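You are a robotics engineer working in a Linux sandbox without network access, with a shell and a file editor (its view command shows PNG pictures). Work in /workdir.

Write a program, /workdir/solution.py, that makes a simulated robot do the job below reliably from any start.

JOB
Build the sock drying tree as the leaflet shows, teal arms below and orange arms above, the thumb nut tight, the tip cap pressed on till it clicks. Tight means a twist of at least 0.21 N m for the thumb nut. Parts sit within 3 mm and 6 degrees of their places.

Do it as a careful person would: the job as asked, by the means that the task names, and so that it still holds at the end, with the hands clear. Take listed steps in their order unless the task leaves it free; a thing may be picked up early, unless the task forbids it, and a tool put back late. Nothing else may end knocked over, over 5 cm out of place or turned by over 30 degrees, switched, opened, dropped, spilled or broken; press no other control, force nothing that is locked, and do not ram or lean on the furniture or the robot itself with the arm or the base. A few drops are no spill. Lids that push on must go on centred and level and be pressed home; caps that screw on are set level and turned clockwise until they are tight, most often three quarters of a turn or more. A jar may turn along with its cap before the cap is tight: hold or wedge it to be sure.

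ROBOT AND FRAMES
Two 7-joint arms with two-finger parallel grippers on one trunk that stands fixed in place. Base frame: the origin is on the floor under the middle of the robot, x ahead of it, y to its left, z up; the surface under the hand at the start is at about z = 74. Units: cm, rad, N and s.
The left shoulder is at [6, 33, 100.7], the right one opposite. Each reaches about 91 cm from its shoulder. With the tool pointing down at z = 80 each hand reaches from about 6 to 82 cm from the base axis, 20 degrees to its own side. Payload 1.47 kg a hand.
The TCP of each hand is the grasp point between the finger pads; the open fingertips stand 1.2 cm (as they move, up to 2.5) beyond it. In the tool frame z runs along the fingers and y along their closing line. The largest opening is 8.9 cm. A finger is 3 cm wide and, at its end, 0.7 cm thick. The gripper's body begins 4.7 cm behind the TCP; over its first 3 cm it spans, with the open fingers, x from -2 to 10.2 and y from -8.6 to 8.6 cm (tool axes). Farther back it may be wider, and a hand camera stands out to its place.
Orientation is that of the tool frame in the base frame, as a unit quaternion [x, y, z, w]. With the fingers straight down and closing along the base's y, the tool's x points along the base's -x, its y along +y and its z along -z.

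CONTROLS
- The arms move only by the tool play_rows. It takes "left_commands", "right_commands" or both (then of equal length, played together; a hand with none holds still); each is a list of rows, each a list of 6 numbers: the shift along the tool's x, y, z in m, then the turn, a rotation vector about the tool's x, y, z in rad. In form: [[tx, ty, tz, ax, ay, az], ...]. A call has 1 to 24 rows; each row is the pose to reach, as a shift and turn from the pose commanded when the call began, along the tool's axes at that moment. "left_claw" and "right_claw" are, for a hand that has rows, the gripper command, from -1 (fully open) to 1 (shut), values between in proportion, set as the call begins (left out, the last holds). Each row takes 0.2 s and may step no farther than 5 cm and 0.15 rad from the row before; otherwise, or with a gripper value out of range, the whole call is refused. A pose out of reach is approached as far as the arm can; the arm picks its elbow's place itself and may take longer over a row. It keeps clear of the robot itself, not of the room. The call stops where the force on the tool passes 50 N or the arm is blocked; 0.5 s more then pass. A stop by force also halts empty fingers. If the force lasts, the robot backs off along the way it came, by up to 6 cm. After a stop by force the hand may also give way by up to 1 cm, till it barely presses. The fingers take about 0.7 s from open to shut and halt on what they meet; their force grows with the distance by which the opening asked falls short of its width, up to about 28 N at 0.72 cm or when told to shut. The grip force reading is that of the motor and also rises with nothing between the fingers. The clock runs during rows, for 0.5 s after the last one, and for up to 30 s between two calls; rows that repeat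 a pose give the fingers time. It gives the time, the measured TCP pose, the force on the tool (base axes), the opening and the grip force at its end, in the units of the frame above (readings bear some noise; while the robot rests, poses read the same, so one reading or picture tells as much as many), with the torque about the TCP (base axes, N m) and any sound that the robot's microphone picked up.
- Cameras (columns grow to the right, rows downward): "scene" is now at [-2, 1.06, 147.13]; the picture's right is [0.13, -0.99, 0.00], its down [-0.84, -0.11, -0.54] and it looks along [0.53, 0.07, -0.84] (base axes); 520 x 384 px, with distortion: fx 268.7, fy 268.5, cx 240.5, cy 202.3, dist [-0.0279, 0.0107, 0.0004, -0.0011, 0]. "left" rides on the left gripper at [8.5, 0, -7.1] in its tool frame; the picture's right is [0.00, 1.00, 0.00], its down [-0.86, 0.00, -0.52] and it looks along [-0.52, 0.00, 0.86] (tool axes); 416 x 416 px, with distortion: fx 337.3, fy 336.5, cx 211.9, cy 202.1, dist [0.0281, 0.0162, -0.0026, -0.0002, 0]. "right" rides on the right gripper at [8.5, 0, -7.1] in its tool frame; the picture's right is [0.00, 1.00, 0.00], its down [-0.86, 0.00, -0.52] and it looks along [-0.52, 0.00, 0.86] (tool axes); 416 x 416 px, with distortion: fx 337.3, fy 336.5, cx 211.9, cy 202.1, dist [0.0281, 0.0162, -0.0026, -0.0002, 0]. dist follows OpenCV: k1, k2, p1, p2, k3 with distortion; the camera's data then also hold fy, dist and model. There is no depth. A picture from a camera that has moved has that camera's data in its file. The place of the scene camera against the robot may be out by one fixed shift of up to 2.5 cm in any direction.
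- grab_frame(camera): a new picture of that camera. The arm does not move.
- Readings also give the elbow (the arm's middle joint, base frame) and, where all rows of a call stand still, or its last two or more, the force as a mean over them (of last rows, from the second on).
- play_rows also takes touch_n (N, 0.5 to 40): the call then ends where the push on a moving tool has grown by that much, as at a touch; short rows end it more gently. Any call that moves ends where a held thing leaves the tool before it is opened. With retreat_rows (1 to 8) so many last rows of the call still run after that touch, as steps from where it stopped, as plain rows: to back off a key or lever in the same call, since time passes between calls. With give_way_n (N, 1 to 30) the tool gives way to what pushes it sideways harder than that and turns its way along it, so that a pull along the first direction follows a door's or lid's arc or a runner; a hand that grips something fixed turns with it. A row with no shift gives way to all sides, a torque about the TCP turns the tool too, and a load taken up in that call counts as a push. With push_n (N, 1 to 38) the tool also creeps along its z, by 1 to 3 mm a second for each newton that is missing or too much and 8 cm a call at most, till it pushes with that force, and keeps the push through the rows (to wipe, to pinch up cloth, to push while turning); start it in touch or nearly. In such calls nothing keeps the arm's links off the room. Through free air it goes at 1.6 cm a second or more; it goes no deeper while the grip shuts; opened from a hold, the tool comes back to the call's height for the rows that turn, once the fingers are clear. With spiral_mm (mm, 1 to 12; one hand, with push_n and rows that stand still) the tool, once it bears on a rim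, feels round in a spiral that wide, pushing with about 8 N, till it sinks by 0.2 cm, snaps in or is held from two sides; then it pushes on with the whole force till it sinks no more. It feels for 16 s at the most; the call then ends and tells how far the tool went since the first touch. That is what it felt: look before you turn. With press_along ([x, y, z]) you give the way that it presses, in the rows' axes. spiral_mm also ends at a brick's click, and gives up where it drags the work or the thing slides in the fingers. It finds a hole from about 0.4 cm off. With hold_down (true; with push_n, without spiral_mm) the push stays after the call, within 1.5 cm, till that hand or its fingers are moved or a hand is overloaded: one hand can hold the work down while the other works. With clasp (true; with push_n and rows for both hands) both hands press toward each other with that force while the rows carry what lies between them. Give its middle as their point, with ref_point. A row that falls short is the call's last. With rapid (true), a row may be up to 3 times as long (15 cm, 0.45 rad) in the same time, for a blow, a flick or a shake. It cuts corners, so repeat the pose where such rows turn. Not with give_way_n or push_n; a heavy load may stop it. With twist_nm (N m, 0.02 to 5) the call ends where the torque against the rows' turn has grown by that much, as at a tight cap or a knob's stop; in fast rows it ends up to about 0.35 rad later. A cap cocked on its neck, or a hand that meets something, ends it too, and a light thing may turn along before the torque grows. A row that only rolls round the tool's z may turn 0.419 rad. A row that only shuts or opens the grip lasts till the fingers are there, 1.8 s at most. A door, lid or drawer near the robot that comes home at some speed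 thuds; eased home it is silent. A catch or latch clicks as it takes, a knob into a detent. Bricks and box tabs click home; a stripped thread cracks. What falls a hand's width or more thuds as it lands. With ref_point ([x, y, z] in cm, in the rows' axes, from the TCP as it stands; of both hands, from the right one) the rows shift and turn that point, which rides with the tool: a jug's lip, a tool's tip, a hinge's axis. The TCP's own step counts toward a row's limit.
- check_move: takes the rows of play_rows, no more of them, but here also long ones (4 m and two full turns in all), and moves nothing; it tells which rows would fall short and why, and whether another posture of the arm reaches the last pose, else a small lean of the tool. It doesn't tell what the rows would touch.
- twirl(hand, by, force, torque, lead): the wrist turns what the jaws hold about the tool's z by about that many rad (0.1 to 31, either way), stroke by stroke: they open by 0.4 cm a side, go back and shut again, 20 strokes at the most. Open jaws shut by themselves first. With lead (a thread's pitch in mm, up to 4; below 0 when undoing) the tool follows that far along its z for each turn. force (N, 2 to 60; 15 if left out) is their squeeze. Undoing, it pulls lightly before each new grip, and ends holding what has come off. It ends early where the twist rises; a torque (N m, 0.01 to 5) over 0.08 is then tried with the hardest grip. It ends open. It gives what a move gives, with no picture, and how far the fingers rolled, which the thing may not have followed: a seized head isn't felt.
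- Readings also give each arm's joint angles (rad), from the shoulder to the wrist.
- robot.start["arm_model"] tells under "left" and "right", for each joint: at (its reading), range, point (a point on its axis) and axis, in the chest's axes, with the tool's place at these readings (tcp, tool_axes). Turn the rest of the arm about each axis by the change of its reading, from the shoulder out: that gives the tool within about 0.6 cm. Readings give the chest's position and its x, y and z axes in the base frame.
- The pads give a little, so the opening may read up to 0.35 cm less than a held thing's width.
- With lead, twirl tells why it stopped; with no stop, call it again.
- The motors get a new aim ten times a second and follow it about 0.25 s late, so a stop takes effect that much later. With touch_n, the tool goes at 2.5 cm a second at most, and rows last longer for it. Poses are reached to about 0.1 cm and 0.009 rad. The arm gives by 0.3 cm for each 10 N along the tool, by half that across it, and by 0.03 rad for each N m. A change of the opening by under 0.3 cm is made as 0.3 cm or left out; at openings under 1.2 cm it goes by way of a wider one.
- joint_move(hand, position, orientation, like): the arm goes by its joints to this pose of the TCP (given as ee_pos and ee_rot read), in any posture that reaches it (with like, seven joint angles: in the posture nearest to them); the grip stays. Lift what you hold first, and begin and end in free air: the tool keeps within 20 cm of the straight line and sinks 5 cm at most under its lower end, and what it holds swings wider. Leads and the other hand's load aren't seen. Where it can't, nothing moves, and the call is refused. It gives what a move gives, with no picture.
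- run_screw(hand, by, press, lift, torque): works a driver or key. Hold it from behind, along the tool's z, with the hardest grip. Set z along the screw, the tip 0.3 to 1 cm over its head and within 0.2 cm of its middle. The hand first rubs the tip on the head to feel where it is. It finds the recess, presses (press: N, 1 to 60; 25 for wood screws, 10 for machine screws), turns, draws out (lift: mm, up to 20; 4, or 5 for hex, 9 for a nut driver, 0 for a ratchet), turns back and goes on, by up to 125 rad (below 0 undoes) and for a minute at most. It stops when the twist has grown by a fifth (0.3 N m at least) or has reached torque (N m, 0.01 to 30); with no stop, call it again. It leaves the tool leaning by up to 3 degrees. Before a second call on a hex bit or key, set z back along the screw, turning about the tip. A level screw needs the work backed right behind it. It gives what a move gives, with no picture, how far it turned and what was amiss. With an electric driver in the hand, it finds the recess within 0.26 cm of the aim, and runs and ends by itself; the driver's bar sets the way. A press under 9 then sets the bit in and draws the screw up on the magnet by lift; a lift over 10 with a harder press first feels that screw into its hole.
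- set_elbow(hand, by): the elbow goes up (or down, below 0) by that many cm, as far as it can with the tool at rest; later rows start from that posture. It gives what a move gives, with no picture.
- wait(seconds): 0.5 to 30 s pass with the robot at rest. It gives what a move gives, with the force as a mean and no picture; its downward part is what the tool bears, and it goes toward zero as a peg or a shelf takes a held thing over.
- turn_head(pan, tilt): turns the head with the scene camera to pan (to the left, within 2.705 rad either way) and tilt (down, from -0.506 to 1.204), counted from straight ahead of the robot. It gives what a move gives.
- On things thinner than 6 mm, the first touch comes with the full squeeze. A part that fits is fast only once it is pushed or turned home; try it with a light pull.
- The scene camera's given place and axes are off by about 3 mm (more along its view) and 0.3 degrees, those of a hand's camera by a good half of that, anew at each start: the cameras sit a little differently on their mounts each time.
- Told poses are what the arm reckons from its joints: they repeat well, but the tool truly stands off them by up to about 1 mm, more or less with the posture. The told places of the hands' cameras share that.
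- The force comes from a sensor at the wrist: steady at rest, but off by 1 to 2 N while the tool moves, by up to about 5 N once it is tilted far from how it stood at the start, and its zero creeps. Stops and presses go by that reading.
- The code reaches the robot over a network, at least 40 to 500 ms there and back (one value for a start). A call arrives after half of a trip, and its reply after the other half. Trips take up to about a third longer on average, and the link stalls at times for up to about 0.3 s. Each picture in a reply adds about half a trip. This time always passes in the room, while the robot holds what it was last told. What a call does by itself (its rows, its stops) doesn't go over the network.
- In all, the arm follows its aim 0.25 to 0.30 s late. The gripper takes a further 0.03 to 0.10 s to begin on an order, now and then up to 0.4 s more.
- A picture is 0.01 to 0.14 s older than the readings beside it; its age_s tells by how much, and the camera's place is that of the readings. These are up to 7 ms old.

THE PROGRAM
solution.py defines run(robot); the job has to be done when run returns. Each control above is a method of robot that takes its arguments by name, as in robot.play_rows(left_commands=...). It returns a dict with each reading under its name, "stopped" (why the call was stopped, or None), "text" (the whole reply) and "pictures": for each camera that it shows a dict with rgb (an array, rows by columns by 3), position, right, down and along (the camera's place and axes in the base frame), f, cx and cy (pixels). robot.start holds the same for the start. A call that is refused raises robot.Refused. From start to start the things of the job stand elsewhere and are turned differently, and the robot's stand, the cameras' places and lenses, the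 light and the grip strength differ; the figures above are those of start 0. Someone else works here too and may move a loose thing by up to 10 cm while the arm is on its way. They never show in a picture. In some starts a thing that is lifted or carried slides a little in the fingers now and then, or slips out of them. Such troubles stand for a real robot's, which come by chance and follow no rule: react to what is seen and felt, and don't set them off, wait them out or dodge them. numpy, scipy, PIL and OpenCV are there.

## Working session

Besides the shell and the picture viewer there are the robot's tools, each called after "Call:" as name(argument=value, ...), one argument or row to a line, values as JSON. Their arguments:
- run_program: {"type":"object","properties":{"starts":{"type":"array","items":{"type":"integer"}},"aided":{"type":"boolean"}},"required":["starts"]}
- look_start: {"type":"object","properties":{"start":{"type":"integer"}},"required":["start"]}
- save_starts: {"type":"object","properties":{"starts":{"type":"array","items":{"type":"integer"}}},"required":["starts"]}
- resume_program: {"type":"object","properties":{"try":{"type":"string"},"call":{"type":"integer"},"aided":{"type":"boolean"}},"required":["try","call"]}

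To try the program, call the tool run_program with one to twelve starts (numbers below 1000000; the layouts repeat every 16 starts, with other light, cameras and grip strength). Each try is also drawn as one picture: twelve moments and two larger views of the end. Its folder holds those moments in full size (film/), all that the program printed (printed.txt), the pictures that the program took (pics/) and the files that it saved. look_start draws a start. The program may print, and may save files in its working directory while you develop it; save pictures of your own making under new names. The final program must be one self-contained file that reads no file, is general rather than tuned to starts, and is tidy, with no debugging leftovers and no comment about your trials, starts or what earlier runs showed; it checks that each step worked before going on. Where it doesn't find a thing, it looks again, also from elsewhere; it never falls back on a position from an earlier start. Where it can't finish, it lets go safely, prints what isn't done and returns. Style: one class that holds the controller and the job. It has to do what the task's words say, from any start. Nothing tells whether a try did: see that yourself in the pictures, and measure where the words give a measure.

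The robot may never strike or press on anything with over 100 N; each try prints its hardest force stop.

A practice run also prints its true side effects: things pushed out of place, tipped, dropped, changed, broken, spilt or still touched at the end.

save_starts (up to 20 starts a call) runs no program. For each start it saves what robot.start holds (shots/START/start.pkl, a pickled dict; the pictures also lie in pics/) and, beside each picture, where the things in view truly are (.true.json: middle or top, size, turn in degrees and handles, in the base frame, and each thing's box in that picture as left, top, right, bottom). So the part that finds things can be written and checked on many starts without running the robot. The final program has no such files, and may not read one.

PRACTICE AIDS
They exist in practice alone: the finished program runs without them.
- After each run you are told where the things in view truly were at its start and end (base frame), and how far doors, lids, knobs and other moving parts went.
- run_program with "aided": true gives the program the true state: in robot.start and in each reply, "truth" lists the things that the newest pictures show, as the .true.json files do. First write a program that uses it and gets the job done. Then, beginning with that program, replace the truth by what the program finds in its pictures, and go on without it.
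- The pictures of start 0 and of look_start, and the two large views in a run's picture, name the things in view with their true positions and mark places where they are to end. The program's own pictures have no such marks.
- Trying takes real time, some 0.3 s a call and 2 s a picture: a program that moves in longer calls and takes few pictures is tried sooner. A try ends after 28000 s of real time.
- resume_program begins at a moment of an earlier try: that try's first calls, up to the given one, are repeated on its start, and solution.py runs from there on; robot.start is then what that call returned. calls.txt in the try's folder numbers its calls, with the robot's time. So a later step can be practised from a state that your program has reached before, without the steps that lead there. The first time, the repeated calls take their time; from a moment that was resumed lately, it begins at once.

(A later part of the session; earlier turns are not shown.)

```bash
cd /workdir && cat src/c_motion.py src/d_setup.py
```

```text
class SockTree:
    """The controller of both arms and the job that they do."""

    def __init__(self, robot):
        self.robot = robot
        self.reply = robot.start
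        self.model = robot.start["arm_model"]
        self.chest = pose(robot.start["chest position"], np.array(robot.start["chest axes"]).T)
        self.aim = {hand: self.tool(hand) for hand in SIDE}
        self.mount = {hand: inverse(self.tool(hand)) @ make_view(robot.start["pictures"][hand]).told for hand in SIDE}
        self.mount_error = {hand: np.eye(4) for hand in SIDE}
        self.held = {hand: None for hand in SIDE}
        self.white = {}
        self.ground = [block([-80, -120, 60], [150, 120, BOARD_TOP + POLE_TOP + 0.5])]
        self.room = [s for hand in SIDE for s in placed([drum(9, -40, 11)], self.chest @ pose(self.model[hand]["point"][0]))]
        self.room += placed([drum(8, -40, 55)], self.chest @ pose(-X * 5))
        self.leaflet = []
        self.board = self.stand = None
        self.parts = [Record(name=name, shape=SHAPES[name], pose=None, seat=None, seen=False, fitted=False, misses=[]) for name in STEPS]
        self.clicks, self.twist_borne = 0, 0.0
        self.random = np.random.default_rng(0)

    # ---------------------------------------------------------------- readings

    def tool(self, hand):
        return pose(self.reply[hand + "_ee_pos"], Rotation.from_quat(self.reply[hand + "_ee_rot"]).as_matrix())

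    def joints(self, hand):
        return np.array(self.reply[hand + "_joint angles"])

    def gap(self, hand):
        return self.reply[hand + "_finger_gap"]

    def force(self, hand):
        return np.array(self.reply[hand + "_contact_force"])

    # -------------------------------------------------------------- kinematics

    def forward(self, hand, joints):
        """The tool's pose at these joint angles, and a point and the axis of each joint."""
        model, t, points, axes = self.model[hand], self.chest, [], []
        for point, axis, change in zip(np.array(model["point"]), np.array(model["axis"]), joints - model["at"]):
            points.append(apply(t, point))
            axes.append(t[:3, :3] @ axis)
            rotation = cv2.Rodrigues(axis * change)[0]
            t = t @ pose(point - rotation @ point, rotation)
        return t @ pose(model["tcp"], np.array(model["tool_axes"]).T), np.array(points), np.array(axes)

    def solve(self, hand, goal, joints):
        """The joint angles for the goal that are come to from these, or None if it is out of reach."""
        ends = np.array(self.model[hand]["range"]).T
        low, high = ends + [[0.12], [-0.12]]
        low[3], high[3] = 0.55, 2.7
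        low, high, joints = np.where(joints < low, ends[0] - 0.02, low), np.where(joints > high, ends[1] + 0.02, high), joints.copy()
        for _ in range(40):
            t, points, axes = self.forward(hand, joints)
            error = (step_between(t, goal).reshape(2, 3) @ t[:3, :3].T).ravel() / [30, 30, 30, 1, 1, 1]
            if np.linalg.norm(error) < 0.003:
                joints[6] = (joints[6] + math.pi) % (2 * math.pi) - math.pi
                return joints if low[6] < joints[6] < high[6] else None
            jacobian = np.vstack([np.cross(axes, t[:3, 3] - points).T / 30, axes.T])
            roll = error[3:] @ axes[6]
            if abs(roll) > 0.5:
                joints[6] += roll
                continue
            change = jacobian.T @ np.linalg.solve(jacobian @ jacobian.T + 0.002 * np.eye(6), error)
            joints += change / max(1, np.abs(change).max() / 0.25)
            joints[:6] = joints[:6].clip(low[:6], high[:6])
        return None

    def easy_posture(self, hand, goal):
        """The joint angles for the goal with the elbow up."""
        model = self.model[hand]
        x, y, _ = apply(inverse(self.chest) @ goal, [0, 0, -24.7]) - model["point"][0]
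        return self.solve(hand, goal, np.array([math.atan2(y, max(x, 10)) * model["axis"][0][2], -0.2, 0, 2.0, 0, 1.35, -2.5]))

    def arm_balls(self, hand, joints):
        """The elbow, the forearm with its bow to one side, and the wrist."""
        tool, points, axes = self.forward(hand, joints)
        elbow, wrist = points[3], points[5]
        back = axes[4] * (axes[4] @ (elbow - wrist))
        bow = wrist + 7 * axes[5] + 0.2 * back
        links = [(wrist + back, wrist), (wrist, apply(tool, -Z * 24.7)), apply(tool, [-Z * 26.5, -Z * 17])]
        balls = [[*centre, 5.0] for a, b in links for centre in np.linspace(a, b, 7)]
        return np.array([[*elbow, 11.0], [*(wrist + 5 * axes[5]), 4.8], [*bow, 3.5], *balls])

    # ---------------------------------------------------------------- planning

    def things(self, *without):
        """The solids of the stand, the leaflet and the parts, wherever they are."""
        solids = ([] if self.stand is None else placed(STAND.solids, self.stand)) + self.leaflet
        for part in self.parts:
            if part.pose is not None and not any(part is other for other in without):
                solids += placed(part.shape.solids, part.pose)
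        return solids

    def screens(self, part):
        """All that may hide the part in a picture or be taken for it. The tray's floor is taken only for grey and white."""
        return self.things(part)[0 if part.shape.colour in ("grey", "white") else 1:]

    def world(self, hand, *without):
        """All that this hand must keep clear of."""
        other, part = OTHER[hand], self.held[OTHER[hand]]
        load = [] if part is None or part.pose is not None else placed(part.shape.solids, part.grip)
        points = self.forward(other, self.joints(other))[1]
        links = [rod(points[1] - Z * 27, points[1], 10), rod(points[1], points[3], 10), rod(points[3], points[5], 8)]
        return stack(self.ground + self.room + self.things(*without) + links + placed(hand_solids(self.gap(other)) + load, self.aim[other]))

    def load_balls(self, hand):
        """The hand and what it holds, in the tool frame."""
        balls, part = hand_balls(self.gap(hand)), self.held[hand]
        return balls if part is None else np.vstack([balls, moved(part.shape.balls, part.grip)])

    def sweep(self, hand, start, end):
        """The tool's poses on the way between two postures, close enough for one row each."""
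        count = 1
        while True:
            poses = [self.forward(hand, q)[0] for q in np.linspace(start, end, count + 1)]
            worst = max(max(distance / 3.5, angle / 7.2) for distance, angle in map(apart, poses, poses[1:]))
            if worst <= 1:
                return poses[1:]
            count = math.ceil(count * worst)

    def detours(self, hand, start, goal):
        """Lists of poses to go by, the simplest first."""
        shoulder = self.forward(hand, self.joints(hand))[1][0]

        def over(t, z, inward):
            position = t[:3, 3] + unit((shoulder - t[:3, 3]) * [1, 1, 0]) * inward
            return pose([*position[:2], max(z, position[2])], t[:3, :3])

        yield []
        for z, inward in itertools.product((92, 100, 106, 112), (0, 8)):
            yield from ([over(start, z, inward)], [over(goal, z, inward)], [over(start, z, inward), over(goal, z, inward)])
        for back in (6, 12):
            near = [t @ pose(-Z * back) for t in (start, goal)]
            yield [near[0], *(over(t, 108, 0) for t in near), near[1]]
        for distance, heading in itertools.product((4, 9, 14), range(0, 360, 30)):
            near = pose(turn(Z, heading) @ X * distance) @ start
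            yield [near, over(near, 108, 0), over(goal, 108, 0)]
        for _ in range(60):
            near = [pose(self.random.uniform([-8, -8, 0], [8, 8, 8])) @ t @ pose(-Z * self.random.uniform(0, 8)) for t in (start, goal)]
            high = [over(t, self.random.uniform(100, 116), self.random.uniform(0, 15)) for t in near]
            yield [near[0], *high, near[1]]

    def routes(self, hand, start, posture, goal):
        """Lists of poses that lead the hand and its load through free air from the start, with the arm in this posture, to the goal."""
        world, load = self.world(hand), self.load_balls(hand)
        ends = [(t[:3, 3], clearance(moved(load, t), world)) for t in (start, goal)]
        if ends[1][1] < 0.2 or self.solve(hand, goal, posture) is None and self.easy_posture(hand, goal) is None:
            return

        def free(t, spare):
            margin = min(spare, *(gap - 0.3 + 0.15 * np.linalg.norm(t[:3, 3] - end) for end, gap in ends))
            return clearance(moved(load, t), world) > margin

        for spare, stops in itertools.product((1.5, 0.6), self.detours(hand, start, goal)):
            joints, path = posture, []
            for stop in [*stops, goal]:
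                target = self.solve(hand, stop, joints)
                if target is None:
                    break
                poses = self.sweep(hand, joints, target)
                if not all(free(t, spare) for t in poses):
                    break
                joints, path = target, path + poses + [stop]
            else:
                if self.arm_follows(hand, posture, path, world):
                    yield path

    def route(self, hand, goal):
        """The simplest route on which the robot itself finds that the arm gets through, or None."""
        for path in itertools.islice(self.routes(hand, self.aim[hand], self.joints(hand), goal), 6):
            steps = [step_between(self.aim[hand], t) for t in path[::-math.ceil(len(path) / 24)][::-1]]
            try:
                verdict = self.robot.check_move(**{hand + "_commands": as_rows(steps)})["text"]
            except self.robot.Refused:
                self.note("check refused", at=goal[:3, 3])
                continue
            if "short" not in verdict:
                return path
            self.note("out of reach", at=goal[:3, 3], rows=len(steps), text=verdict)
        return None

    def arm_follows(self, hand, joints, path, world):
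        """Tells whether the arm stays clear, or comes clear, in the postures that it drifts to when it follows the path pose by pose."""
        least = clearance(self.arm_balls(hand, joints), world) - 0.3
        for t in path:
            joints, least = self.solve(hand, t, joints), min(0, least + 0.25)
            if joints is None or clearance(self.arm_balls(hand, joints), world) < least:
                return False
        return True

    # ------------------------------------------------------------------ motion

    def send(self, hand, steps, gap=None, **options):
        """Plays steps from the hand's aim as one call; tells whether the tool got to the last one."""
        call = {hand + "_commands": as_rows(steps), **options}
        if gap is not None:
            call[hand + "_claw"] = float(np.clip(1 - 2 * gap / WIDEST, -1, 1))
        self.reply = self.robot.play_rows(**call)
        self.clicks += sum(line.startswith("heard") and ("snap" in line or "click" in line) for line in self.reply["text"].splitlines())
        goal = self.aim[hand] @ step_pose(steps[-1])
        distance, angle = apart(self.tool(hand), goal)
        in_step = not self.reply["stopped"] and "push_n" not in options and distance < 0.17 and angle < 1
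        self.aim[hand] = goal if in_step else self.tool(hand)
        return not self.reply["stopped"] and distance < 0.4 and angle < 2

    def play(self, hand, poses, gap=None, **options):
        """Moves the tool through the poses; tells whether it got to the last one."""
        return all(self.send(hand, [step_between(self.aim[hand], t) for t in poses[first:first + 22]], gap, **options)
                   for first in range(0, len(poses), 22))

    def roll(self, hand, angle, pitch=0.0, **options):
        """Turns the tool about its own axis, along a thread of this pitch."""
        count = max(1, math.ceil(abs(angle) / 0.4))
        return self.send(hand, [[0, 0, pitch * a / (2 * math.pi), 0, 0, a] for a in np.linspace(0, angle, count + 1)[1:]], **options)

    def trim(self, hand, goal):
        """Goes to the goal, and makes up for what the readings say is missing."""
        if not self.line(hand, goal):
            return False
        error = goal[:3, 3] - self.tool(hand)[:3, 3]
        return np.abs(error[:2]).max() < 0.055 or self.shift(hand, error)

    def line(self, hand, goal, pace=3.0, **options):
        return self.play(hand, straight(self.aim[hand], goal, pace), **options)

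    def shift(self, hand, offset, pace=3.0, **options):
        return self.line(hand, pose(offset) @ self.aim[hand], pace, **options)

    def set_gap(self, hand, gap):
        if abs(self.gap(hand) - gap) > 0.3 or gap == 0:
            self.play(hand, [self.aim[hand]] * 3, gap)

    def travel(self, hand, goal):
        """Takes the hand to the goal on a checked path; tells whether it got there."""
        for _ in range(3):
            path = self.route(hand, goal)
            if path is None and self.relax(hand):
                path = self.route(hand, goal)
            if path is None and self.come_near(hand, goal):
                path = self.route(hand, goal)
            if path is None:
                return False
            if self.play(hand, path):
                return True
            if self.reply["stopped"]:
                return False
        return False

    def come_near(self, hand, goal):
        """Goes to a place high over the goal from which the arm in its easy posture gets there; tells whether it did."""
        for roll in (50, -50):
            stage = pose(Z * max(0, 112 - goal[2, 3])) @ goal @ spin(Z, roll)
            posture = self.easy_posture(hand, stage)
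            if posture is not None and any(self.routes(hand, stage, posture, goal)) and (path := self.route(hand, stage)):
                self.note("come near", at=goal[:3, 3])
                if not self.play(hand, path):
                    return False
                self.relax(hand)
                return True
        return False

    def relax(self, hand):
        """Brings the elbow back to its easy place if there is room for it; tells whether it did."""
        t = self.aim[hand]
        posture = self.easy_posture(hand, t)
        if posture is None or not 0.2 < np.abs(posture - self.joints(hand)).max() < 3:
            return False
        world, load = self.world(hand), self.load_balls(hand)
        least = min(2, clearance(self.arm_balls(hand, self.joints(hand)), world) - 0.3)
        for q in np.linspace(self.joints(hand), posture, 12):
            if clearance(moved(load, self.forward(hand, q)[0]), world) < 2 or clearance(self.arm_balls(hand, q), world) < least:
                return False
        try:
            self.reply = self.robot.joint_move(hand=hand, position=t[:3, 3].tolist(), like=posture.tolist(),
                                               orientation=Rotation.from_matrix(t[:3, :3]).as_quat().tolist())
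        except self.robot.Refused:
            return False
        return True

    def park(self, hand):
        """Takes the hand out of the way, if need be by way of a high place where its elbow has room to swing."""
        home = pose([40, SIDE[hand] * 42, 112], turn(Z, SIDE[hand] * 60) @ DOWN)
        for _ in range(4):
            if apart(self.aim[hand], home)[0] < 1 or self.travel(hand, home):
                break
            x, y, z, heading = self.random.uniform([32, 0, 114, 10], [44, 30, 122, 110])
            self.travel(hand, pose([x, SIDE[hand] * y, z], turn(Z, SIDE[hand] * heading) @ DOWN))
            self.note("unstick", hand=hand, joints=self.joints(hand), at=self.tool(hand)[:3, 3])
        self.relax(hand)

    # ----------------------------------------------------------------- looking

    def look(self, camera):
        """A picture, which knows where the fingers and what they hold are in the way."""
        view = make_view(self.robot.grab_frame(camera=camera)["pictures"][camera])
        if camera in SIDE:
            view.hand, view.tool = camera, view.told @ inverse(self.mount[camera])
            view.frame = view.told @ self.mount_error[camera]
            view.fingers = placed([block(np.subtract(low, 0.08), np.add(high, 0.08)) for low, high in finger_boxes(self.gap(camera))], view.tool)
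            if self.held[camera] is not None:
                view.load = placed(self.held[camera].shape.solids, view.tool @ self.held[camera].grip)
            if camera in self.white:
                sort_colours(view, self.white[camera])
        return view

    def viewpoint(self, hand, target, distance, heading, slant, aside=8.0):
        """The tool pose at which the camera sees the target from this heading, slanting from straight down."""
        sight = turn(Z, heading) @ turn(Y, -slant)
        camera = pose(target + sight @ Z * distance, sight @ turn(Y, -aside) @ np.array([Y, X, -Z]).T)
        return camera @ inverse(self.mount[hand])

    def view_of(self, hand, target, distance, heading, slant, strict=False, flaw=lambda eye: 0):
        """A picture of the target from about this heading or its opposite or, unless strict, from any other; or None.

        The camera's places with the least flaw are tried first.
        """
        swings = [0, 25, -25, 180, 155, -155, 50, -50, 130, -130] + ([] if strict else [90, -90])
        tools = [self.viewpoint(hand, target, distance * nearer, heading + swing, slant) for swing in swings for nearer in (1, 0.85, 1.25)]
        for tool in sorted(tools, key=lambda tool: flaw((tool @ self.mount[hand])[:3, 3])):
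            if self.travel(hand, tool):
                return self.look(hand)
        return None

    def find_stand(self):
        """Clears the view and finds the foot with the scene camera."""
        for hand in SIDE:
            self.shift(hand, Z * max(1, 110 - self.aim[hand][2, 3]))
        for hand in SIDE:
            self.park(hand)
        for pan, tilt in ((0, 1.0), (0.3, 0.9), (-0.3, 0.9)):
            self.reply = self.robot.turn_head(pan=pan, tilt=tilt)
            foot = find_foot(self.look("scene"))
            if foot is not None:
                return pose(foot)
        raise RuntimeError("the foot of the tree was not found")

    def calibrate(self, hand):
        """Looks at the stand from all round, and so measures both it and the camera's place on the hand."""
        views, top = [], self.stand[:3, 3] + Z * (POLE_TOP - 1.5)
        for heading, slant, distance in ((0, 20, 24), (40, 45, 22), (90, 20, 17), (130, 5, 20), (180, 12, 17), (270, 20, 17)):
            if self.travel(hand, self.viewpoint(hand, top, distance, SIDE[hand] * heading, slant, 0)):
                views.append(self.look(hand))
        if len(views) < 3:
            raise RuntimeError(f"the {hand} hand could not look at the stand")
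        foot = find_foot(views[0])
        guess = fit(views, STAND, self.stand if foot is None else pose(foot), [1, 1, 0.1, 0.1, 0.1, 0.1], (24, 16, 10, 6)).pose
        result = fit(views, STAND, guess, [0.3, 0.3, 0.05, 0.1, 0.1, 0.1], (8, 6, 4, 3, 2, 1.5, 1.5), mount_spread=(0.2, 0.23))
        if result.match < 0.6:
            raise RuntimeError("the stand does not look as it should")
        self.mount_error[hand], self.stand = result.mount, pose(result.pose[:3, 3])
        for view in views:
            view.frame = view.told @ result.mount
        self.white[hand] = tray_white(views, self.stand)
        for view in views:
            sort_colours(view, self.white[hand])
        return views

    def scan(self, hand, spots):
        """Pictures from well above of these spots on the hand's side of the board."""
        self.park(OTHER[hand])
        self.set_gap(hand, WIDEST)
        views = [self.view_of(hand, apply(self.board, [x, y * SIDE[hand], 0]), 37, heading * SIDE[hand], slant)
                 for x, y, heading, slant in spots]
        return [view for view in views if view is not None]

    def survey(self):
        """Finds the stand, the leaflet and all parts."""
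        self.stand = self.find_stand()
        self.ground = placed(board_solids(), self.stand)
        self.room += placed(WALLS, self.stand)
        self.leaflet = placed([block([0, -40, 0], [10, 40, 32])], self.stand @ pose([17, 0, -1.2], turn(Y, 30)))
        views = []
        for hand in SIDE:
            self.park(OTHER[hand])
            views += self.calibrate(hand)
            self.board = self.stand
            self.ground = placed(board_solids(), self.board)
            views += self.scan(hand, OUTER_SPOTS)
        self.leaflet = placed(LEAFLET.solids, find_leaflet(views, self.board[:3, 3], placed(STAND.solids, self.stand)))
        self.locate_lost(views)

    def look_again(self):
        """Looks over the whole table, each time from other places, for the parts that are lost."""
        views = []
        for hand in SIDE:
            views += self.scan(hand, np.array(INNER_SPOTS + OUTER_SPOTS) + self.random.uniform(-1, 1, 4) * [2, 2, 20, 6])
        if not self.track_stand(views):
            self.follow_stand("right")
        self.review(views)
        self.locate_lost(views)

    def loose(self):
        return [part for part in self.parts if not part.fitted and not any(part is other for other in self.held.values())]

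    def missing(self):
        """Tells whether a part has gone from its place since the table was last looked over."""
        return any(part.pose is None and part.seen for part in self.loose())

    def review(self, views):
        """Gives up the place of each loose part that the views should show there but don't."""
        for part in self.loose():
            if part.pose is not None:
                images = [evidence(view, part.shape.colour, self.screens(part) + self.ground[2:]) for view in views]
                filled, seen, _ = coverage(views, images, part.shape, part.pose)
                if seen > 2 and filled < 0.4:
                    self.note("review", name=part.name, filled=filled, seen=seen)
                    part.pose = None

    def locate_lost(self, views):
        """Searches for each part that has no place: on the table, then up in the tree."""
        order = ["hub", "arm", "disc", "cap", "nut", "spacer"]
        levels = [part.pose[2, 3] + 0.8 for part in self.fitted() if part.shape.kind == "hub"]
        for part in sorted(self.loose(), key=lambda part: order.index(part.shape.kind)):
            if part.pose is None:
                self.locate(part, views, self.board[:2, 3], (26, 55))
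            for level in levels + [self.stand[2, 3] + LEVELS[len(self.fitted())]] * (part.seat is not None):
                if part.pose is None:
                    self.locate(part, views, self.stand[:2, 3], 16, level)
            part.seen = part.pose is not None

    def locate(self, part, views, middle, reach, floor=TABLE_TOP):
        """Searches the views for the part, around a place on the table; gives the fit, or None."""
        low, high = np.subtract(middle, reach), np.add(middle, reach)
        found = search(views, part.shape, low, high, floor, self.screens(part), stack(self.ground + self.things(part)))
        part.pose = None if found is None else settled(part.shape, found.pose)
        return found

    def fit_stand(self, views, guess, spread, reaches=(6, 4, 3, 2, 1.5)):
        screens = [solid for part in self.fitted() for solid in placed(part.shape.solids, guess @ inverse(self.stand) @ part.pose)]
        return fit(views, STAND, guess, spread, reaches, screens)

    def move_stand(self, t):
        """Takes the stand, with all that is on it, to be at this place and heading on the board."""
        t = pose([*t[:2, 3], self.stand[2, 3]], turn(Z, heading_of(t)))
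        for part in self.fitted():
            part.pose = t @ inverse(self.stand) @ part.pose
        self.stand = t

    def track_stand(self, views):
        """Follows a slight shift of the foot; tells whether the views agree with its place."""
        result = self.fit_stand(views, self.stand, [0.15, 0.15, 0.03, 0.01, 0.01, 0.01], (9, 6, 4, 3, 2, 1.5))
        self.note("stand", match=result.match, count=result.count, shift=result.pose[:3, 3] - self.stand[:3, 3])
        if result.count > 40 and result.match > 0.6:
            self.move_stand(result.pose)
        return result.count <= 40 or result.match > 0.6

    def follow_stand(self, hand):
        """Measures the stand anew after it has been moved. The views are aimed beside it, past what the hand may hold."""
        headings = SIDE[hand] * np.array([20, 120])
        views = [self.view_of(hand, self.stand[:3, 3] + turn(Z, a) @ [0, 6, 14], 34, a, 30) for a in headings]
        views = [view for view in views if view is not None]
        places = [self.stand[:3, 3], *(foot for foot in map(find_foot, views) if foot is not None)]
        rough = [self.fit_stand(views, pose(place, self.stand[:3, :3]), [1, 1, 0.05, 0.05, 0.05, 0.1], (24, 16, 10, 6, 3)) for place in places if views]
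        results = [self.fit_stand(views, start.pose @ spin(Z, a), [0.2, 0.2, 0.03, 0.02, 0.02, 3]) for start in rough for a in range(-36, 37, 12)]
        best = max(results, key=lambda result: result.match - 0.003 * apart(result.pose, self.stand)[1], default=None)
        self.note("follow", match=best and best.match, step=step_between(self.stand, best.pose if best else self.stand))
        if best is not None and best.match > 0.55:
            turned = apart(best.pose, self.stand)[1] > 6
            self.move_stand(best.pose if turned else pose(best.pose[:3, 3], self.stand[:3, :3]))
```

```bash
cd /workdir && cat dev.py e4.py; cat t30.py t44.py t45.py t43.py t29.py
```

```text
import pickle,time
np.set_printoptions(suppress=True,precision=2,linewidth=220)
T0=time.time()
class Dev(SockTree):
    n=0; truth=[]; SAVE=True
    def look(s,camera,tag=''):
        g=s.robot.grab_frame; box={}
        class R:
            def grab_frame(_,camera): box['r']=g(camera=camera); return box['r']
        rb=s.robot; s.robot=R()
        try: v=SockTree.look(s,camera)
        finally: s.robot=rb
        s.truth=box['r'].get('truth') or []
        if s.SAVE:
            p=dict(box['r']['pictures'][camera]); p.update(fitted=len(s.fitted()),held=s.held.get(camera) and (s.held[camera].name,s.held[camera].grip),stand=s.stand,truth=s.truth,hand=v.hand,white=s.white.get(camera),frame=v.frame,fingers=v.fingers,tool=getattr(v,'tool',None),t=s.reply['t'])
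            pickle.dump(p,open(f'{s.n:03d}_{camera}{tag}.pkl','wb'))
        v.n=s.n; s.n+=1
        return v
    def rep(s,h,tag):
        l=s.reply; print(tag,l['t'],l[h+'_ee_pos'],'F',l[h+'_contact_force'],'T',l[h+'_wrist_torque'],'gap',l[h+'_finger_gap'],l[h+'_finger_force'],(l['stopped'] or '')[:110],[x for x in l['text'].split('\n') if not x.startswith(('left_','right_','chest','head','t:','left joints','right joints','stopped'))])
    def note(s,tag,**k):
        def f(n,v):
            if n in('step','change','error'): v=np.array(v)*[1,1,1,57.3,57.3,57.3]
            if n=='text': return v[v.find('short:'):][:260]
            if isinstance(v,str): return v[20:90] if len(v)>30 else v
            if isinstance(v,(tuple,list,np.ndarray)): return '['+' '.join(f'{float(x):.2f}'.rstrip('0').rstrip('.') for x in v)+']'
            return f'{v:.2f}' if isinstance(v,float) else str(v)
        print(f' {time.time()-T0:.0f}/{time.process_time():.0f}',tag,' '.join(f'{n}={f(n,v)}' for n,v in k.items()))
    def send(s,hand,steps,gap=None,**o):
        ok=SockTree.send(s,hand,steps,gap,**o)
        if not ok and not {'touch_n','push_n','twist_nm'}&set(o): print('   PLAY failed',hand,s.robot.k,(s.reply['stopped'] or 'short')[:150],s.tool(hand)[:3,3],'gap',s.gap(hand))
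        for x in s.reply['text'].split('\n'):
            if x.startswith('heard'): print('  ',x,s.robot.k)
        return ok
    def travel(s,hand,goal):
        t=time.process_time(); ok=SockTree.travel(s,hand,goal)
        if time.process_time()-t>3: print('   slow travel',ok,round(time.process_time()-t),goal[:3,3])
        return ok
    def add(s,name):
        p=SockTree.add(s,name); show(s,p); print(f'== {len(s.fitted())} t={s.reply["t"]} calls={s.robot.k}')
        try: save(s,str(len(s.fitted())))
        except Exception as e: print(e)
        return p
    def tr(s,name):
        for t in s.truth:
            if name in t['name']: print('   truth',t['name'],t['centre'],t['yaw'],t['tilt'])
class Counter:
    def __init__(s,r): s.r=r; s.k=0; s.start=r.start; s.Refused=r.Refused
    def __getattr__(s,name):
        f=getattr(s.r,name)
        def g(**kw):
            s.k+=1; r=f(**kw)
            for x in r.get('text','').split('\n'):
                if any(w in x for w in('leant','ramm','struck','bump','blocked')) and name!='check_move': print('  LEAN',s.k,name,x[:140],r.get('left_ee_pos'),r.get('right_ee_pos'))
            return r
        return g
def save(s,tag):
    d={k:v for k,v in s.__dict__.items() if k!='robot'}; d['reply']={k:v for k,v in s.reply.items() if k!='pictures'}
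    pickle.dump((s.robot.k,d),open(f'state_{tag}.pk','wb'))
def restore(robot,f):
    s=Dev.__new__(Dev); k,d=pickle.load(open(f,'rb')); s.__dict__.update(d); s.robot=Counter(robot); s.robot.k=k
    for p in s.parts: p.shape=SHAPES[p.name]
    return s
def dstep(a,b): return step_between(a,b)*[1,1,1,57.3,57.3,57.3]
def show(s,p):
    sh=p.shape; c=apply(p.pose,[sh.length/2-.31,0,-.94]) if sh.kind=='arm' else p.pose[:3,3]
    T=[t for t in s.truth if all(w in t['name'] for w in p.name.split())]
    t=min(T,key=lambda t:np.linalg.norm(c-t['centre'])) if T else None
    print('   ',p.name,c,'yaw %.1f tilt %.1f'%(math.degrees(math.atan2(p.pose[1,0],p.pose[0,0])),math.degrees(math.acos(min(1,abs(p.pose[2,2]))))),'| truth',t and (t['centre'],t['yaw'],t['tilt']))
def tree(s):
    for t in s.truth:
        if abs(t['centre'][0]-s.stand[0,3])<12 and abs(t['centre'][1]-s.stand[1,3])<12 and t['centre'][2]>80: print('  ',t['name'],np.array(t['centre'])-s.stand[:3,3]*[1,1,0],t['yaw'],t['tilt'])
import traceback,sys,io
def run(robot):
    log=open('log.txt','w',buffering=1); out=sys.stdout; sys.stdout=log
    s=Dev(Counter(robot)); err=''
    try: s.build()
    except Exception: err=traceback.format_exc(); print(err)
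    try:
        s.follow_stand('left' if s.aim['left'][1,3]<40 else 'right'); tree(s)
    except Exception: print(traceback.format_exc())
    sys.stdout=out; s.finish(); print(err[-300:],f'real {time.time()-T0:.0f} cpu {time.process_time():.0f} twist {s.twist_borne:.2f}')
from data import *
import sys,time
def state(run,k):
    _,d=pickle.load(open(f'runs/{run}/state_{k}.pk','rb')); s=SockTree.__new__(SockTree); s.__dict__.update(d)
    for p in s.parts: p.shape=SHAPES[p.name]
    return s
def put(s,h,t,gap=None,q=None):
    q=s.easy_posture(h,t) if q is None else q
    s.aim[h]=t; s.reply[h+'_joint angles']=q; s.reply[h+'_ee_pos']=t[:3,3]; s.reply[h+'_ee_rot']=Rotation.from_matrix(t[:3,:3]).as_quat()
    if gap is not None: s.reply[h+'_finger_gap']=gap
def home(h): return pose([40, SIDE[h] * 42, 112], turn(Z, SIDE[h] * 60) @ DOWN)
if __name__=='__main__':
    s=state('029_start45',5)
    p=pickle.load(open(sorted(glob.glob('runs/029_start45/*.pkl'))[85],'rb'))
    T=[t for t in p['truth'] if 'teal clip' in t['name'] and t['centre'][2]<82][0]; print(T)
    part=[p for p in s.loose() if p.name=='teal arm'][0]; sh=part.shape
    part.pose=pose(T['centre'],turn(Z,T['yaw']))@pose([-(sh.length/2-.31),0,.94]); part.misses=[]
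    print(s.middle(part),s.stand[:3,3])
    for h in SIDE: put(s,h,home(h),WIDEST)
    pl=s.plan(part,s.rests(part,s.middle(part)),rough=True); h=pl.hand
    tool=part.pose@pl.grasp.tool; print(h,tool)
    s.reply[h+'_finger_gap']=pl.gap
    W=s.world(h)
    print([round(clearance(moved(s.load_balls(h),tool@pose(-Z*b)),W),2) for b in range(0,24,2)])
    print('route in',next(s.routes(h,s.aim[h],s.joints(h),tool@pose(-Z*5)),None) is not None)
    goal=tool@pose(-Z*5); print('easy',s.easy_posture(h,goal),'from home',s.solve(h,goal,s.joints(h)),'home',s.joints(h))
    print(np.array(s.model[h]['range']))
    for z in (100,110): print(s.solve(h,pose(Z*(z-86))@goal,s.joints(h)),s.easy_posture(h,pose(Z*(z-86))@goal))
    for roll in (50,-50):
        stage=pose(Z*max(0,112-goal[2,3]))@goal@spin(Z,roll); q=s.easy_posture(h,stage); t=time.time()
        print(roll,q,q is not None and any(s.routes(h,stage,q,goal)),any(s.routes(h,s.aim[h],s.joints(h),stage)),time.time()-t)
    put(s,h,tool,1.0); L=s.headroom(h,part); print("lift",L); put(s,h,pose(Z*L)@tool,1.0); s.take(part,pl)
    print('held clearance',[round(clearance(moved(s.load_balls(h),pose(Z*b)@tool),s.world(h)),2) for b in range(0,24,2)])
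    rest=s.held_way(h,s.rests(part,s.aim[h][:3,3])); print(rest)
    t=time.time(); print('out',any(s.routes(h,s.aim[h],s.joints(h),pose(Z*4)@rest@inverse(part.grip))),time.time()-t)
from t30 import *
class Sim(SockTree):
    def route(s,h,g): return next(s.routes(h,s.aim[h],s.joints(h),g),None)
    def play(s,h,poses,gap=None,**o):
        for t in poses:
            q=s.solve(h,t,s.joints(h))
            if q is None: print('short'); return False
            put(s,h,t,gap,q)
        return True
    def note(s,tag,**k): print('  ',tag,k)
class Rb:
    Refused=KeyError
    def joint_move(_,hand,position,like,orientation):
        put(s,hand,pose(position,Rotation.from_quat(orientation).as_matrix()),None,np.array(like)); print('  joint_move',np.array(like)); return s.reply
def sim(run,k):
    global s
    s=state(run,k); s.__class__=Sim; s.robot=Rb(); s.reply['stopped']=None; return s
if __name__=='__main__':
  s=sim('032_start54',15); print(np.array(s.model['right']['range']).T)
  for h in SIDE: put(s,h,home(h),WIDEST)
  for n in range(132,137):
    v=loadview(f'runs/032_start54/{n}_right.pkl'); s.reply['right_finger_gap']=WIDEST if n>133 else 3
    print(n,v.tool[:3,3],v.tool[:3,2],s.travel('right',v.tool),s.joints('right'),s.easy_posture('right',v.tool))
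  t=time.time(); print(s.travel('right',home('right')),time.time()-t,s.joints('right'))
  print(clearance(moved(s.load_balls('right'),s.aim['right']),s.world('right')))
  for n in range(137,149):
    v=loadview(glob.glob(f'runs/032_start54/{n}_*.pkl')[0]); print(n,v.hand,v.tool[:3,3],v.tool[:3,2])
from data import *
import sys
ims=[]
for n in range(int(sys.argv[2]),int(sys.argv[3])):
    v=loadview(glob.glob(f'runs/{sys.argv[1]}/{n:03d}_*.pkl')[0]); print(n,v.hand,v.saved['t'],v.tool[:3,3],'z',v.tool[:3,2],'x',v.tool[:3,0],[(t['name'],t['centre']) for t in v.truth if sys.argv[4] in t['name']]); ims.append(v.rgb[::-1,::-1,::-1])
for f in sorted(glob.glob(f'runs/{sys.argv[1]}/film/*'))[int(sys.argv[5]):int(sys.argv[6])]: ims.append(cv2.imread(f))
sheet(ims,W=1700)
from data import *
import sys
vs=[loadview(glob.glob('runs/'+f+'_*.pkl')[0]) for f in sys.argv[2:]]
for v in vs: sort_colours(v,v.saved['white'])
t=[x for x in vs[0].truth if sys.argv[1] in x['name']][0]; c=np.array(t['centre']); print(c,t['yaw'],t['tilt']); sh=SHAPES[sys.argv[1]]
g=stack(placed(board_solids(),vs[0].saved['stand']))
r=search(vs[:2],sh,c[:2]-9,c[:2]+9,TABLE_TOP,[],g); print(r.pose,r.score,r.match,r.sure,[hole_shows(v,r.pose) for v in vs])
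sheet([overlay(v,[(sh,r.pose)],sc=4,pad=20) for v in vs])
from data import *
import sys
ims=[]
for f in sys.argv[1:]:
    f=glob.glob('runs/'+f+'_*.pkl')[0]; v=loadview(f); p=v.saved
    items=[]
    if p['held']: items.append((SHAPES[p['held'][0]],p['tool']@p['held'][1]))
    ims.append(overlay(v,items,sc=1.25,crop=False))
sheet(ims,W=2100)
```

```bash
cd /workdir && python3 t45.py 036_start81 $(ls runs/036_start81/*.pkl | wc -l | awk '{print $1-46}') $(ls runs/036_start81/*.pkl | wc -l | awk '{print $1-26}') cap 0 0; grep -n "cap" runs/036_start81/log.txt | head; cat data.py
```

```text
128 left 1347.2 [ 37.28   7.32 120.18] z [-0.08 -0.03 -1.  ] x [-0.94 -0.34  0.09] [('yellow tip cap', [39.8, -8.7, 76.2])]
129 left 1350.8 [ 40.75   5.68 120.15] z [ 0.03 -0.08 -1.  ] x [ 0.34 -0.94  0.09] [('yellow tip cap', [39.8, -8.7, 76.2])]
130 left 1370.4 [ 37.34   7.27 120.12] z [-0.08 -0.03 -1.  ] x [-0.94 -0.34  0.09] [('yellow tip cap', [39.8, -8.7, 76.2])]
131 left 1374.1 [ 40.78   5.74 120.1 ] z [ 0.03 -0.08 -1.  ] x [ 0.34 -0.94  0.09] [('yellow tip cap', [39.8, -8.7, 76.2])]
132 left 1403.6 [ 37.36   7.46 120.1 ] z [-0.09 -0.04 -1.  ] x [-0.94 -0.33  0.1 ] [('yellow tip cap', [39.8, -8.7, 76.2])]
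133 left 1407.2 [ 40.75   5.85 120.12] z [ 0.03 -0.09 -1.  ] x [ 0.33 -0.94  0.09] [('yellow tip cap', [39.8, -8.7, 76.2])]
134 right 1416.8 [39.73 -7.97 86.43] z [ 0.02 -0.21 -0.98] x [-0.08  0.97 -0.21] [('yellow tip cap', [39.8, -8.7, 76.2])]
135 right 1422.0 [41.71 -9.39 94.54] z [ 0.02 -0.01 -1.  ] x [ 0.97 -0.26  0.02] [('yellow tip cap', [39.8, -8.7, 76.2])]
136 right 1428.9 [ 37.89 -10.98  89.16] z [ 0.14  0.15 -0.98] x [-0.67 -0.71 -0.2 ] [('yellow tip cap', [39.8, -8.7, 76.2])]
137 right 1438.8 [39.95 -8.95 89.46] z [-0.01  0.01 -1.  ] x [-0.78  0.62  0.02] [('yellow tip cap', [39.8, -8.7, 76.2])]
138 right 1447.7 [40.7  -9.51 83.09] z [-0.19  0.17 -0.97] x [-0.68  0.69  0.25] [('yellow tip cap', [39.8, -8.7, 76.2])]
139 right 1459.0 [37.07 -3.33 93.89] z [ 0.09 -0.18 -0.98] x [-0.45  0.87 -0.21] [('yellow tip cap', [46.1, -2.7, 76.2])]
140 right 1465.6 [39.6  -8.6  89.63] z [ 0.02 -0.01 -1.  ] x [ 0.95 -0.31  0.02] [('yellow tip cap', [46.1, -2.7, 76.2])]
141 right 1471.4 [ 34.72 -12.06  93.87] z [ 0.17  0.11 -0.98] x [-0.82 -0.54 -0.21] [('yellow tip cap', [46.1, -2.7, 76.2])]
142 right 1474.0 [39.83 -8.57 89.65] z [-0.01 -0.02 -1.  ] x [-0.2  -0.98  0.02] [('yellow tip cap', [46.1, -2.7, 76.2])]
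143 right 1485.5 [51.46  0.02 93.91] z [-0.18 -0.09 -0.98] x [ 0.87  0.45 -0.2 ] [('yellow tip cap', [46.1, -2.7, 76.2])]
144 right 1489.0 [47.08 -4.39 94.8 ] z [ 0.02 -0.02 -1.  ] x [ 0.53 -0.85  0.02] [('yellow tip cap', [46.1, -2.7, 76.2])]
145 right 1497.4 [46.63 -3.58 83.13] z [-0.13  0.22 -0.97] x [ 0.49 -0.84 -0.26] [('yellow tip cap', [46.1, -2.7, 76.2])]
146 right 1512.0 [52.19 -0.87 94.68] z [-0.15 -0.14 -0.98] x [ 0.74  0.65 -0.2 ] [('yellow tip cap', [45.7, -0.2, 76.2])]
147 right 1516.2 [47.61 -4.75 90.52] z [ 0.01 -0.02 -1.  ] x [ 0.36 -0.93  0.02] [('yellow tip cap', [45.7, -0.2, 76.2])]
23: 558/81 pick name=tip cap hand=right at=[40.05 -8.28 76.3] grasp=[0 0 1.7] tilt=0 cost=1.92
25: 585/83 put down name=tip cap at=[39.8 -8.78 76.21]
256: 2147/258 unsure name=tip cap views=2 score=1.22
257: 2163/263 pick name=tip cap hand=right at=[39.85 -8.72 76.32] grasp=[-0.16 0.16 2.03] tilt=15 cost=5.61
260: 2189/265 unsure name=tip cap views=2 score=1.40
261: 2197/267 moved name=tip cap by=[6.2 5.98 0.06]
262: 2212/272 pick name=tip cap hand=right at=[46.12 -2.7 76.28] grasp=[-0.11 0.2 2.03] tilt=15 cost=3.99
265: 2225/272 dropped name=tip cap at=[47.59 -4.76 98.01]
266: 2235/274 moved name=tip cap by=[-1.93 4.65 -0.89]
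267: 2246/278 no plan name=tip cap at=[45.73 -0.22 76.25] axis=[-1 -0.07 0.03]
from core import *
import pickle,glob,json
np.set_printoptions(suppress=True,precision=2,linewidth=220)
def loadview(f):
    p=pickle.load(open(f,'rb')); v=make_view(p); v.frame=p['frame']; v.hand=p['hand']; v.fingers=p["fingers"]; v.load=[]; v.tool=p['tool']; v.truth=p['truth']; v.name=f; v.rgb=p['rgb']; v.saved=p
    return v
def survey(n):
    d=sorted(glob.glob(f'runs/*_start{n}'))[0]; cal=pickle.load(open(d+'/cal.pk','rb'))
    vs=[loadview(f) for f in sorted(glob.glob(d+'/*.pkl'))]
    for v in vs:
        if v.hand: v.frame=v.told@cal['err'][v.hand]
    return vs,cal,json.load(open(f'shots/{n%16}/pics/000_scene.true.json'))['things']
def sheet(ims,f='v/a.png',W=1600):
    rows=[];cur=[];w=0
    for i in ims:
        if w+i.shape[1]>W and cur: rows.append(cur);cur=[];w=0
        cur.append(i);w+=i.shape[1]
    rows.append(cur); out=[]
    for r in rows:
        H=max(i.shape[0] for i in r); out.append(np.hstack([np.pad(i,((0,H-i.shape[0]),(0,0),(0,0))) for i in r]))
    W=max(a.shape[1] for a in out)
    cv2.imwrite(f,np.vstack([np.pad(a,((0,0),(0,W-a.shape[1]),(0,0))) for a in out]))
def overlay(view,items,sc=3,pad=15,crop=True,gamma=.75):
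    px=[expected_edges(view,s,t,()).pixels for s,t in items]; allp=np.vstack(px) if px else np.zeros((0,2))
    H,W=view.image.shape[:2]
    if crop and len(allp): lo=np.clip(allp.min(0)-pad,0,[W,H]).astype(int);hi=np.clip(allp.max(0)+pad,0,[W,H]).astype(int)
    else: lo=np.array([0,0]);hi=np.array([W,H])
    im=(255*(view.rgb[lo[1]:hi[1],lo[0]:hi[0],::-1]/255)**gamma).astype(np.uint8)
    im=cv2.resize(im,None,fx=sc,fy=sc,interpolation=cv2.INTER_CUBIC)
    for q in allp:
        c=(q-lo+0.5)*sc-0.5; cv2.circle(im,(int(c[0]*16),int(c[1]*16)),10,(0,0,255),-1,cv2.LINE_AA,4)
    return np.ascontiguousarray(im[::-1,::-1]) if view.hand else im
```

```bash
cd /workdir && grep -B3 -A2 LEAN runs/036_start67/log.txt | cut -c1-260; echo; grep -B3 -A2 LEAN runs/036_start87/log.txt | cut -c1-260; echo;  grep -B3 -A2 LEAN runs/036_start92/log.txt | cut -c1-260
```

```text
 1013/146 confirm step=[-0 -0.06 0.1 0.14 5.26 0.36] match=0.98 count=100 filled=1.00
    teal arm [36.7   8.26 85.97] yaw -179.6 tilt 5.3 | truth ([36.8, 8.2, 86.2], -180.0, 4)
== 5 t=534.5 calls=274
  LEAN 276 play_rows the right forearm leant on something, up to 38 N [40.01, 42.0, 111.96] [42.23, -37.48, 110.34]
  LEAN 276 play_rows stopped in row 21 (right hand): the arm was blocked (forearm on something outside); the commanded pose is now the measured one [40.01, 42.0, 111.96] [42.23, -37.48, 110.34]
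   PLAY failed right 276 stopped in row 21 (right hand): the arm was blocked (forearm on something outside); the commanded pose is now the measured one [ 42.23 -37.48 110.34] gap 8.83
  LEAN 278 play_rows the right forearm leant on something, up to 12 N [39.98, 41.98, 111.98] [35.51, -13.31, 119.74]
 1018/146 unstick hand=right joints=[-1.77 0.4 2.6 1.69 -0.21 1.8 -1.09] at=[35.51 -13.31 119.74]
   slow travel True 6 [ 40. -42. 112.]

 1019/155 pick name=teal arm hand=left at=[62.54 44.51 75.29] grasp=[11.42 2.36 -0.95] tilt=90 cost=3.94
 1046/160 meeting at=[34.8 32.52 88.89] grasp=[4.23 -0 1.26]
 1061/160 grip views=1 match=0.79 count=53 change=[0.02 0.17 0.05 5.43 0.62 -1.27]
  LEAN 318 play_rows the right forearm leant on something, up to 7 N [46.21, 34.82, 89.93] [38.75, 31.78, 89.48]
  LEAN 319 play_rows the right forearm leant on something, up to 7 N [46.23, 34.82, 89.91] [38.8, 31.7, 89.3]
  LEAN 320 play_rows the right forearm leant on something, up to 5 N [46.2, 34.87, 89.91] [38.85, 31.7, 89.43]
  LEAN 321 play_rows the right forearm leant on something, up to 6 N [45.1, 37.59, 92.64] [38.87, 31.69, 89.42]
  LEAN 323 play_rows the right forearm leant on something, up to 7 N [43.56, 37.98, 101.1] [38.88, 31.68, 89.4]
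  LEAN 324 play_rows the right forearm leant on something, up to 8 N [40.37, 41.62, 110.9] [38.95, 31.7, 89.44]
  LEAN 325 play_rows the right forearm leant on something, up to 7 N [39.98, 41.97, 112.03] [38.94, 31.7, 89.43]
  LEAN 326 joint_move the right forearm leant on something, up to 8 N [40.01, 41.96, 111.99] [38.94, 31.71, 89.43]
  LEAN 328 play_rows the right forearm leant on something, up to 7 N [40.0, 41.99, 111.99] [36.73, 15.63, 90.29]
   slow travel False 5 [ 43.4   -1.63 107.06]
   slow travel False 11 [ 42.05   1.29 104.36]
--
    lock disc [44.84  8.22 96.45] yaw 74.9 tilt 0.1 | truth ([44.8, 8.3, 96.7], -15.0, 0)
== 14 t=1300.8 calls=609
 1852/250 pick name=thumb nut hand=right at=[27.97 33.99 75.52] grasp=[0.65 -0.38 1.89] tilt=45 cost=5.21
  LEAN 627 play_rows the right forearm leant on something, up to 6 N [39.99, 42.0, 112.04] [27.35, 33.65, 77.39]
  LEAN 628 play_rows the right forearm leant on something, up to 6 N [39.98, 42.01, 112.04] [27.31, 33.64, 77.35]
  LEAN 629 play_rows the right forearm leant on something, up to 5 N [40.0, 42.0, 112.03] [27.4, 33.66, 81.75]
 1895/250 grip views=1 match=1.00 count=20 change=[-0.12 0.05 -0.14 -0.09 -0.16 -0]
 1895/250 stand match=0.93 count=91 shift=[0.05 0.08 0]

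 1306/227 arm match=0.88 filled=0.97 step=[0.02 0.1 0.02 1.12 2.18 0.48]
 1306/227 arm match=0.83 filled=0.96 step=[0.13 0.09 0.02 0.04 2.77 0.6]
 1306/227 sides errors=[0.05 0.07 0.15 0.15]
  LEAN 410 play_rows the right forearm leant on something, up to 20 N [40.0, 41.97, 111.99] [41.08, -40.3, 118.14]
  LEAN 410 play_rows stopped in row 22 (right hand): the arm was blocked (forearm on something outside); the commanded pose is now the measured one [40.0, 41.97, 111.99] [41.08, -40.3, 118.14]
   PLAY failed right 410 stopped in row 22 (right hand): the arm was blocked (forearm on something outside); the commanded pose is now the measured one [ 41.08 -40.3  118.14] gap 8.88
 1313/228 unstick hand=right joints=[-1.7 0.26 2.59 1.75 -0.13 1.62 -0.83] at=[34.98 -4.82 114.69]
```

```bash
cd /workdir && ls runs/036_start67 | grep -v pkl; sed -n '272,282p' runs/036_start67/calls.txt | cut -c1-400; cat runs/036_start67/printed.txt | tail; grep -h "leant\|blocked" runs/0[23]*/log.txt | cut -c1-200 | grep -v "^  LEAN" | head -20
```

```text
calls.txt
film
film.png
log.txt
pics
printed.txt
solution.py
state_1.pk
state_10.pk
state_11.pk
state_12.pk
state_13.pk
state_14.pk
state_15.pk
state_16.pk
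state_2.pk
state_3.pk
state_4.pk
state_5.pk
state_6.pk
state_7.pk
state_8.pk
state_9.pk
272 532.8 s play_rows
273 534.5 s play_rows
274 534.7 s grab_frame
275 535.3 s check_move
276 540.1 s play_rows
277 540.3 s check_move
278 543.0 s play_rows
279 552.5 s joint_move
280 552.7 s check_move
281 555.4 s play_rows
282 557.0 s joint_move
   slow travel False 23 [ 40. -42. 112.]
 2910/330 unstick hand=right joints=[0.9 0.15 -0.23 1.13 0.04 1.87 -0.81] at=[42.23 -2.12 121.61]
The tree is built.
 real 2913 cpu 330 twist 0.30
   PLAY failed right 48 stopped in row 7 (right hand): the arm was blocked; the commanded pose is now the measured one [ 33.59 -30.93 107.85] gap 8.89
   PLAY failed right 53 stopped in row 2 (right hand): the arm was blocked (forearm on something outside); the commanded pose is now the measured one [ 33.45 -32.06 107.95] gap 8.89
   PLAY failed right 72 stopped in row 3 (right hand): the arm was blocked; the commanded pose is now the measured one [ 33.03 -35.85 108.75] gap 8.89
   PLAY failed right 78 stopped in row 5 (right hand): the arm was blocked; the commanded pose is now the measured one [ 30.77 -43.93 109.82] gap 8.89
   PLAY failed right 133 stopped in row 20 (right hand): the arm was blocked (forearm on something outside); the commanded pose is now the measured one [ 34.24 -27.54 112.97] gap 3.19
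   PLAY failed right 138 stopped in row 3 (right hand): the arm was blocked (forearm on something outside); the commanded pose is now the measured one [ 34.2  -29.04 113.  ] gap 3.19
   PLAY failed right 156 stopped in row 3 (right hand): the arm was blocked (forearm on something outside); the commanded pose is now the measured one [ 34.1  -30.63 113.01] gap 3.19
   PLAY failed right 163 stopped in row 3 (right hand): the arm was blocked (forearm on something outside); the commanded pose is now the measured one [ 33.86 -32.37 112.8 ] gap 3.19
   PLAY failed right 183 stopped in row 3 (right hand): the arm was blocked (forearm on something outside); the commanded pose is now the measured one [ 33.68 -33.79 112.68] gap 3.19
   PLAY failed right 197 stopped in row 3 (right hand): the arm was blocked (forearm on something outside); the commanded pose is now the measured one [ 33.3  -35.96 112.39] gap 3.19
   PLAY failed right 216 stopped in row 3 (right hand): the arm was blocked (forearm on something outside); the commanded pose is now the measured one [ 32.66 -38.33 111.91] gap 3.19
   PLAY failed right 222 stopped in row 2 (right hand): the arm was blocked; the commanded pose is now the measured one [ 32.56 -38.76 111.79] gap 3.19
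   PLAY failed right 246 stopped in row 3 (right hand): the arm was blocked; the commanded pose is now the measured one [ 31.89 -41.13 111.32] gap 3.19
   PLAY failed right 251 stopped in row 3 (right hand): the arm was blocked (forearm on something outside); the commanded pose is now the measured one [ 31.37 -42.01 110.7 ] gap 3.19
   PLAY failed right 50 stopped in row 7 (right hand): the arm was blocked (forearm on something outside); the commanded pose is now the measured one [ 35.39 -32.8  108.07] gap 8.88
   PLAY failed right 56 stopped in row 4 (right hand): the arm was blocked; the commanded pose is now the measured one [ 34.06 -37.19 108.71] gap 8.88
   PLAY failed right 75 stopped in row 4 (right hand): the arm was blocked; the commanded pose is now the measured one [ 31.37 -43.3  109.63] gap 8.88
   PLAY failed right 366 stopped in row 20 (right hand): the arm was blocked (forearm on something outside); the commanded pose is now the measured one [ 32.24 -42.63 108.47] gap 8.88
   PLAY failed right 406 stopped in row 16 (right hand): the arm was blocked (forearm on something outside); the commanded pose is now the measured one [ 37.62 -37.47 105.82] gap 8.88
   PLAY failed right 51 stopped in row 7 (right hand): the arm was blocked; the commanded pose is now the measured one [ 35.49 -33.01 107.98] gap 8.89
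```

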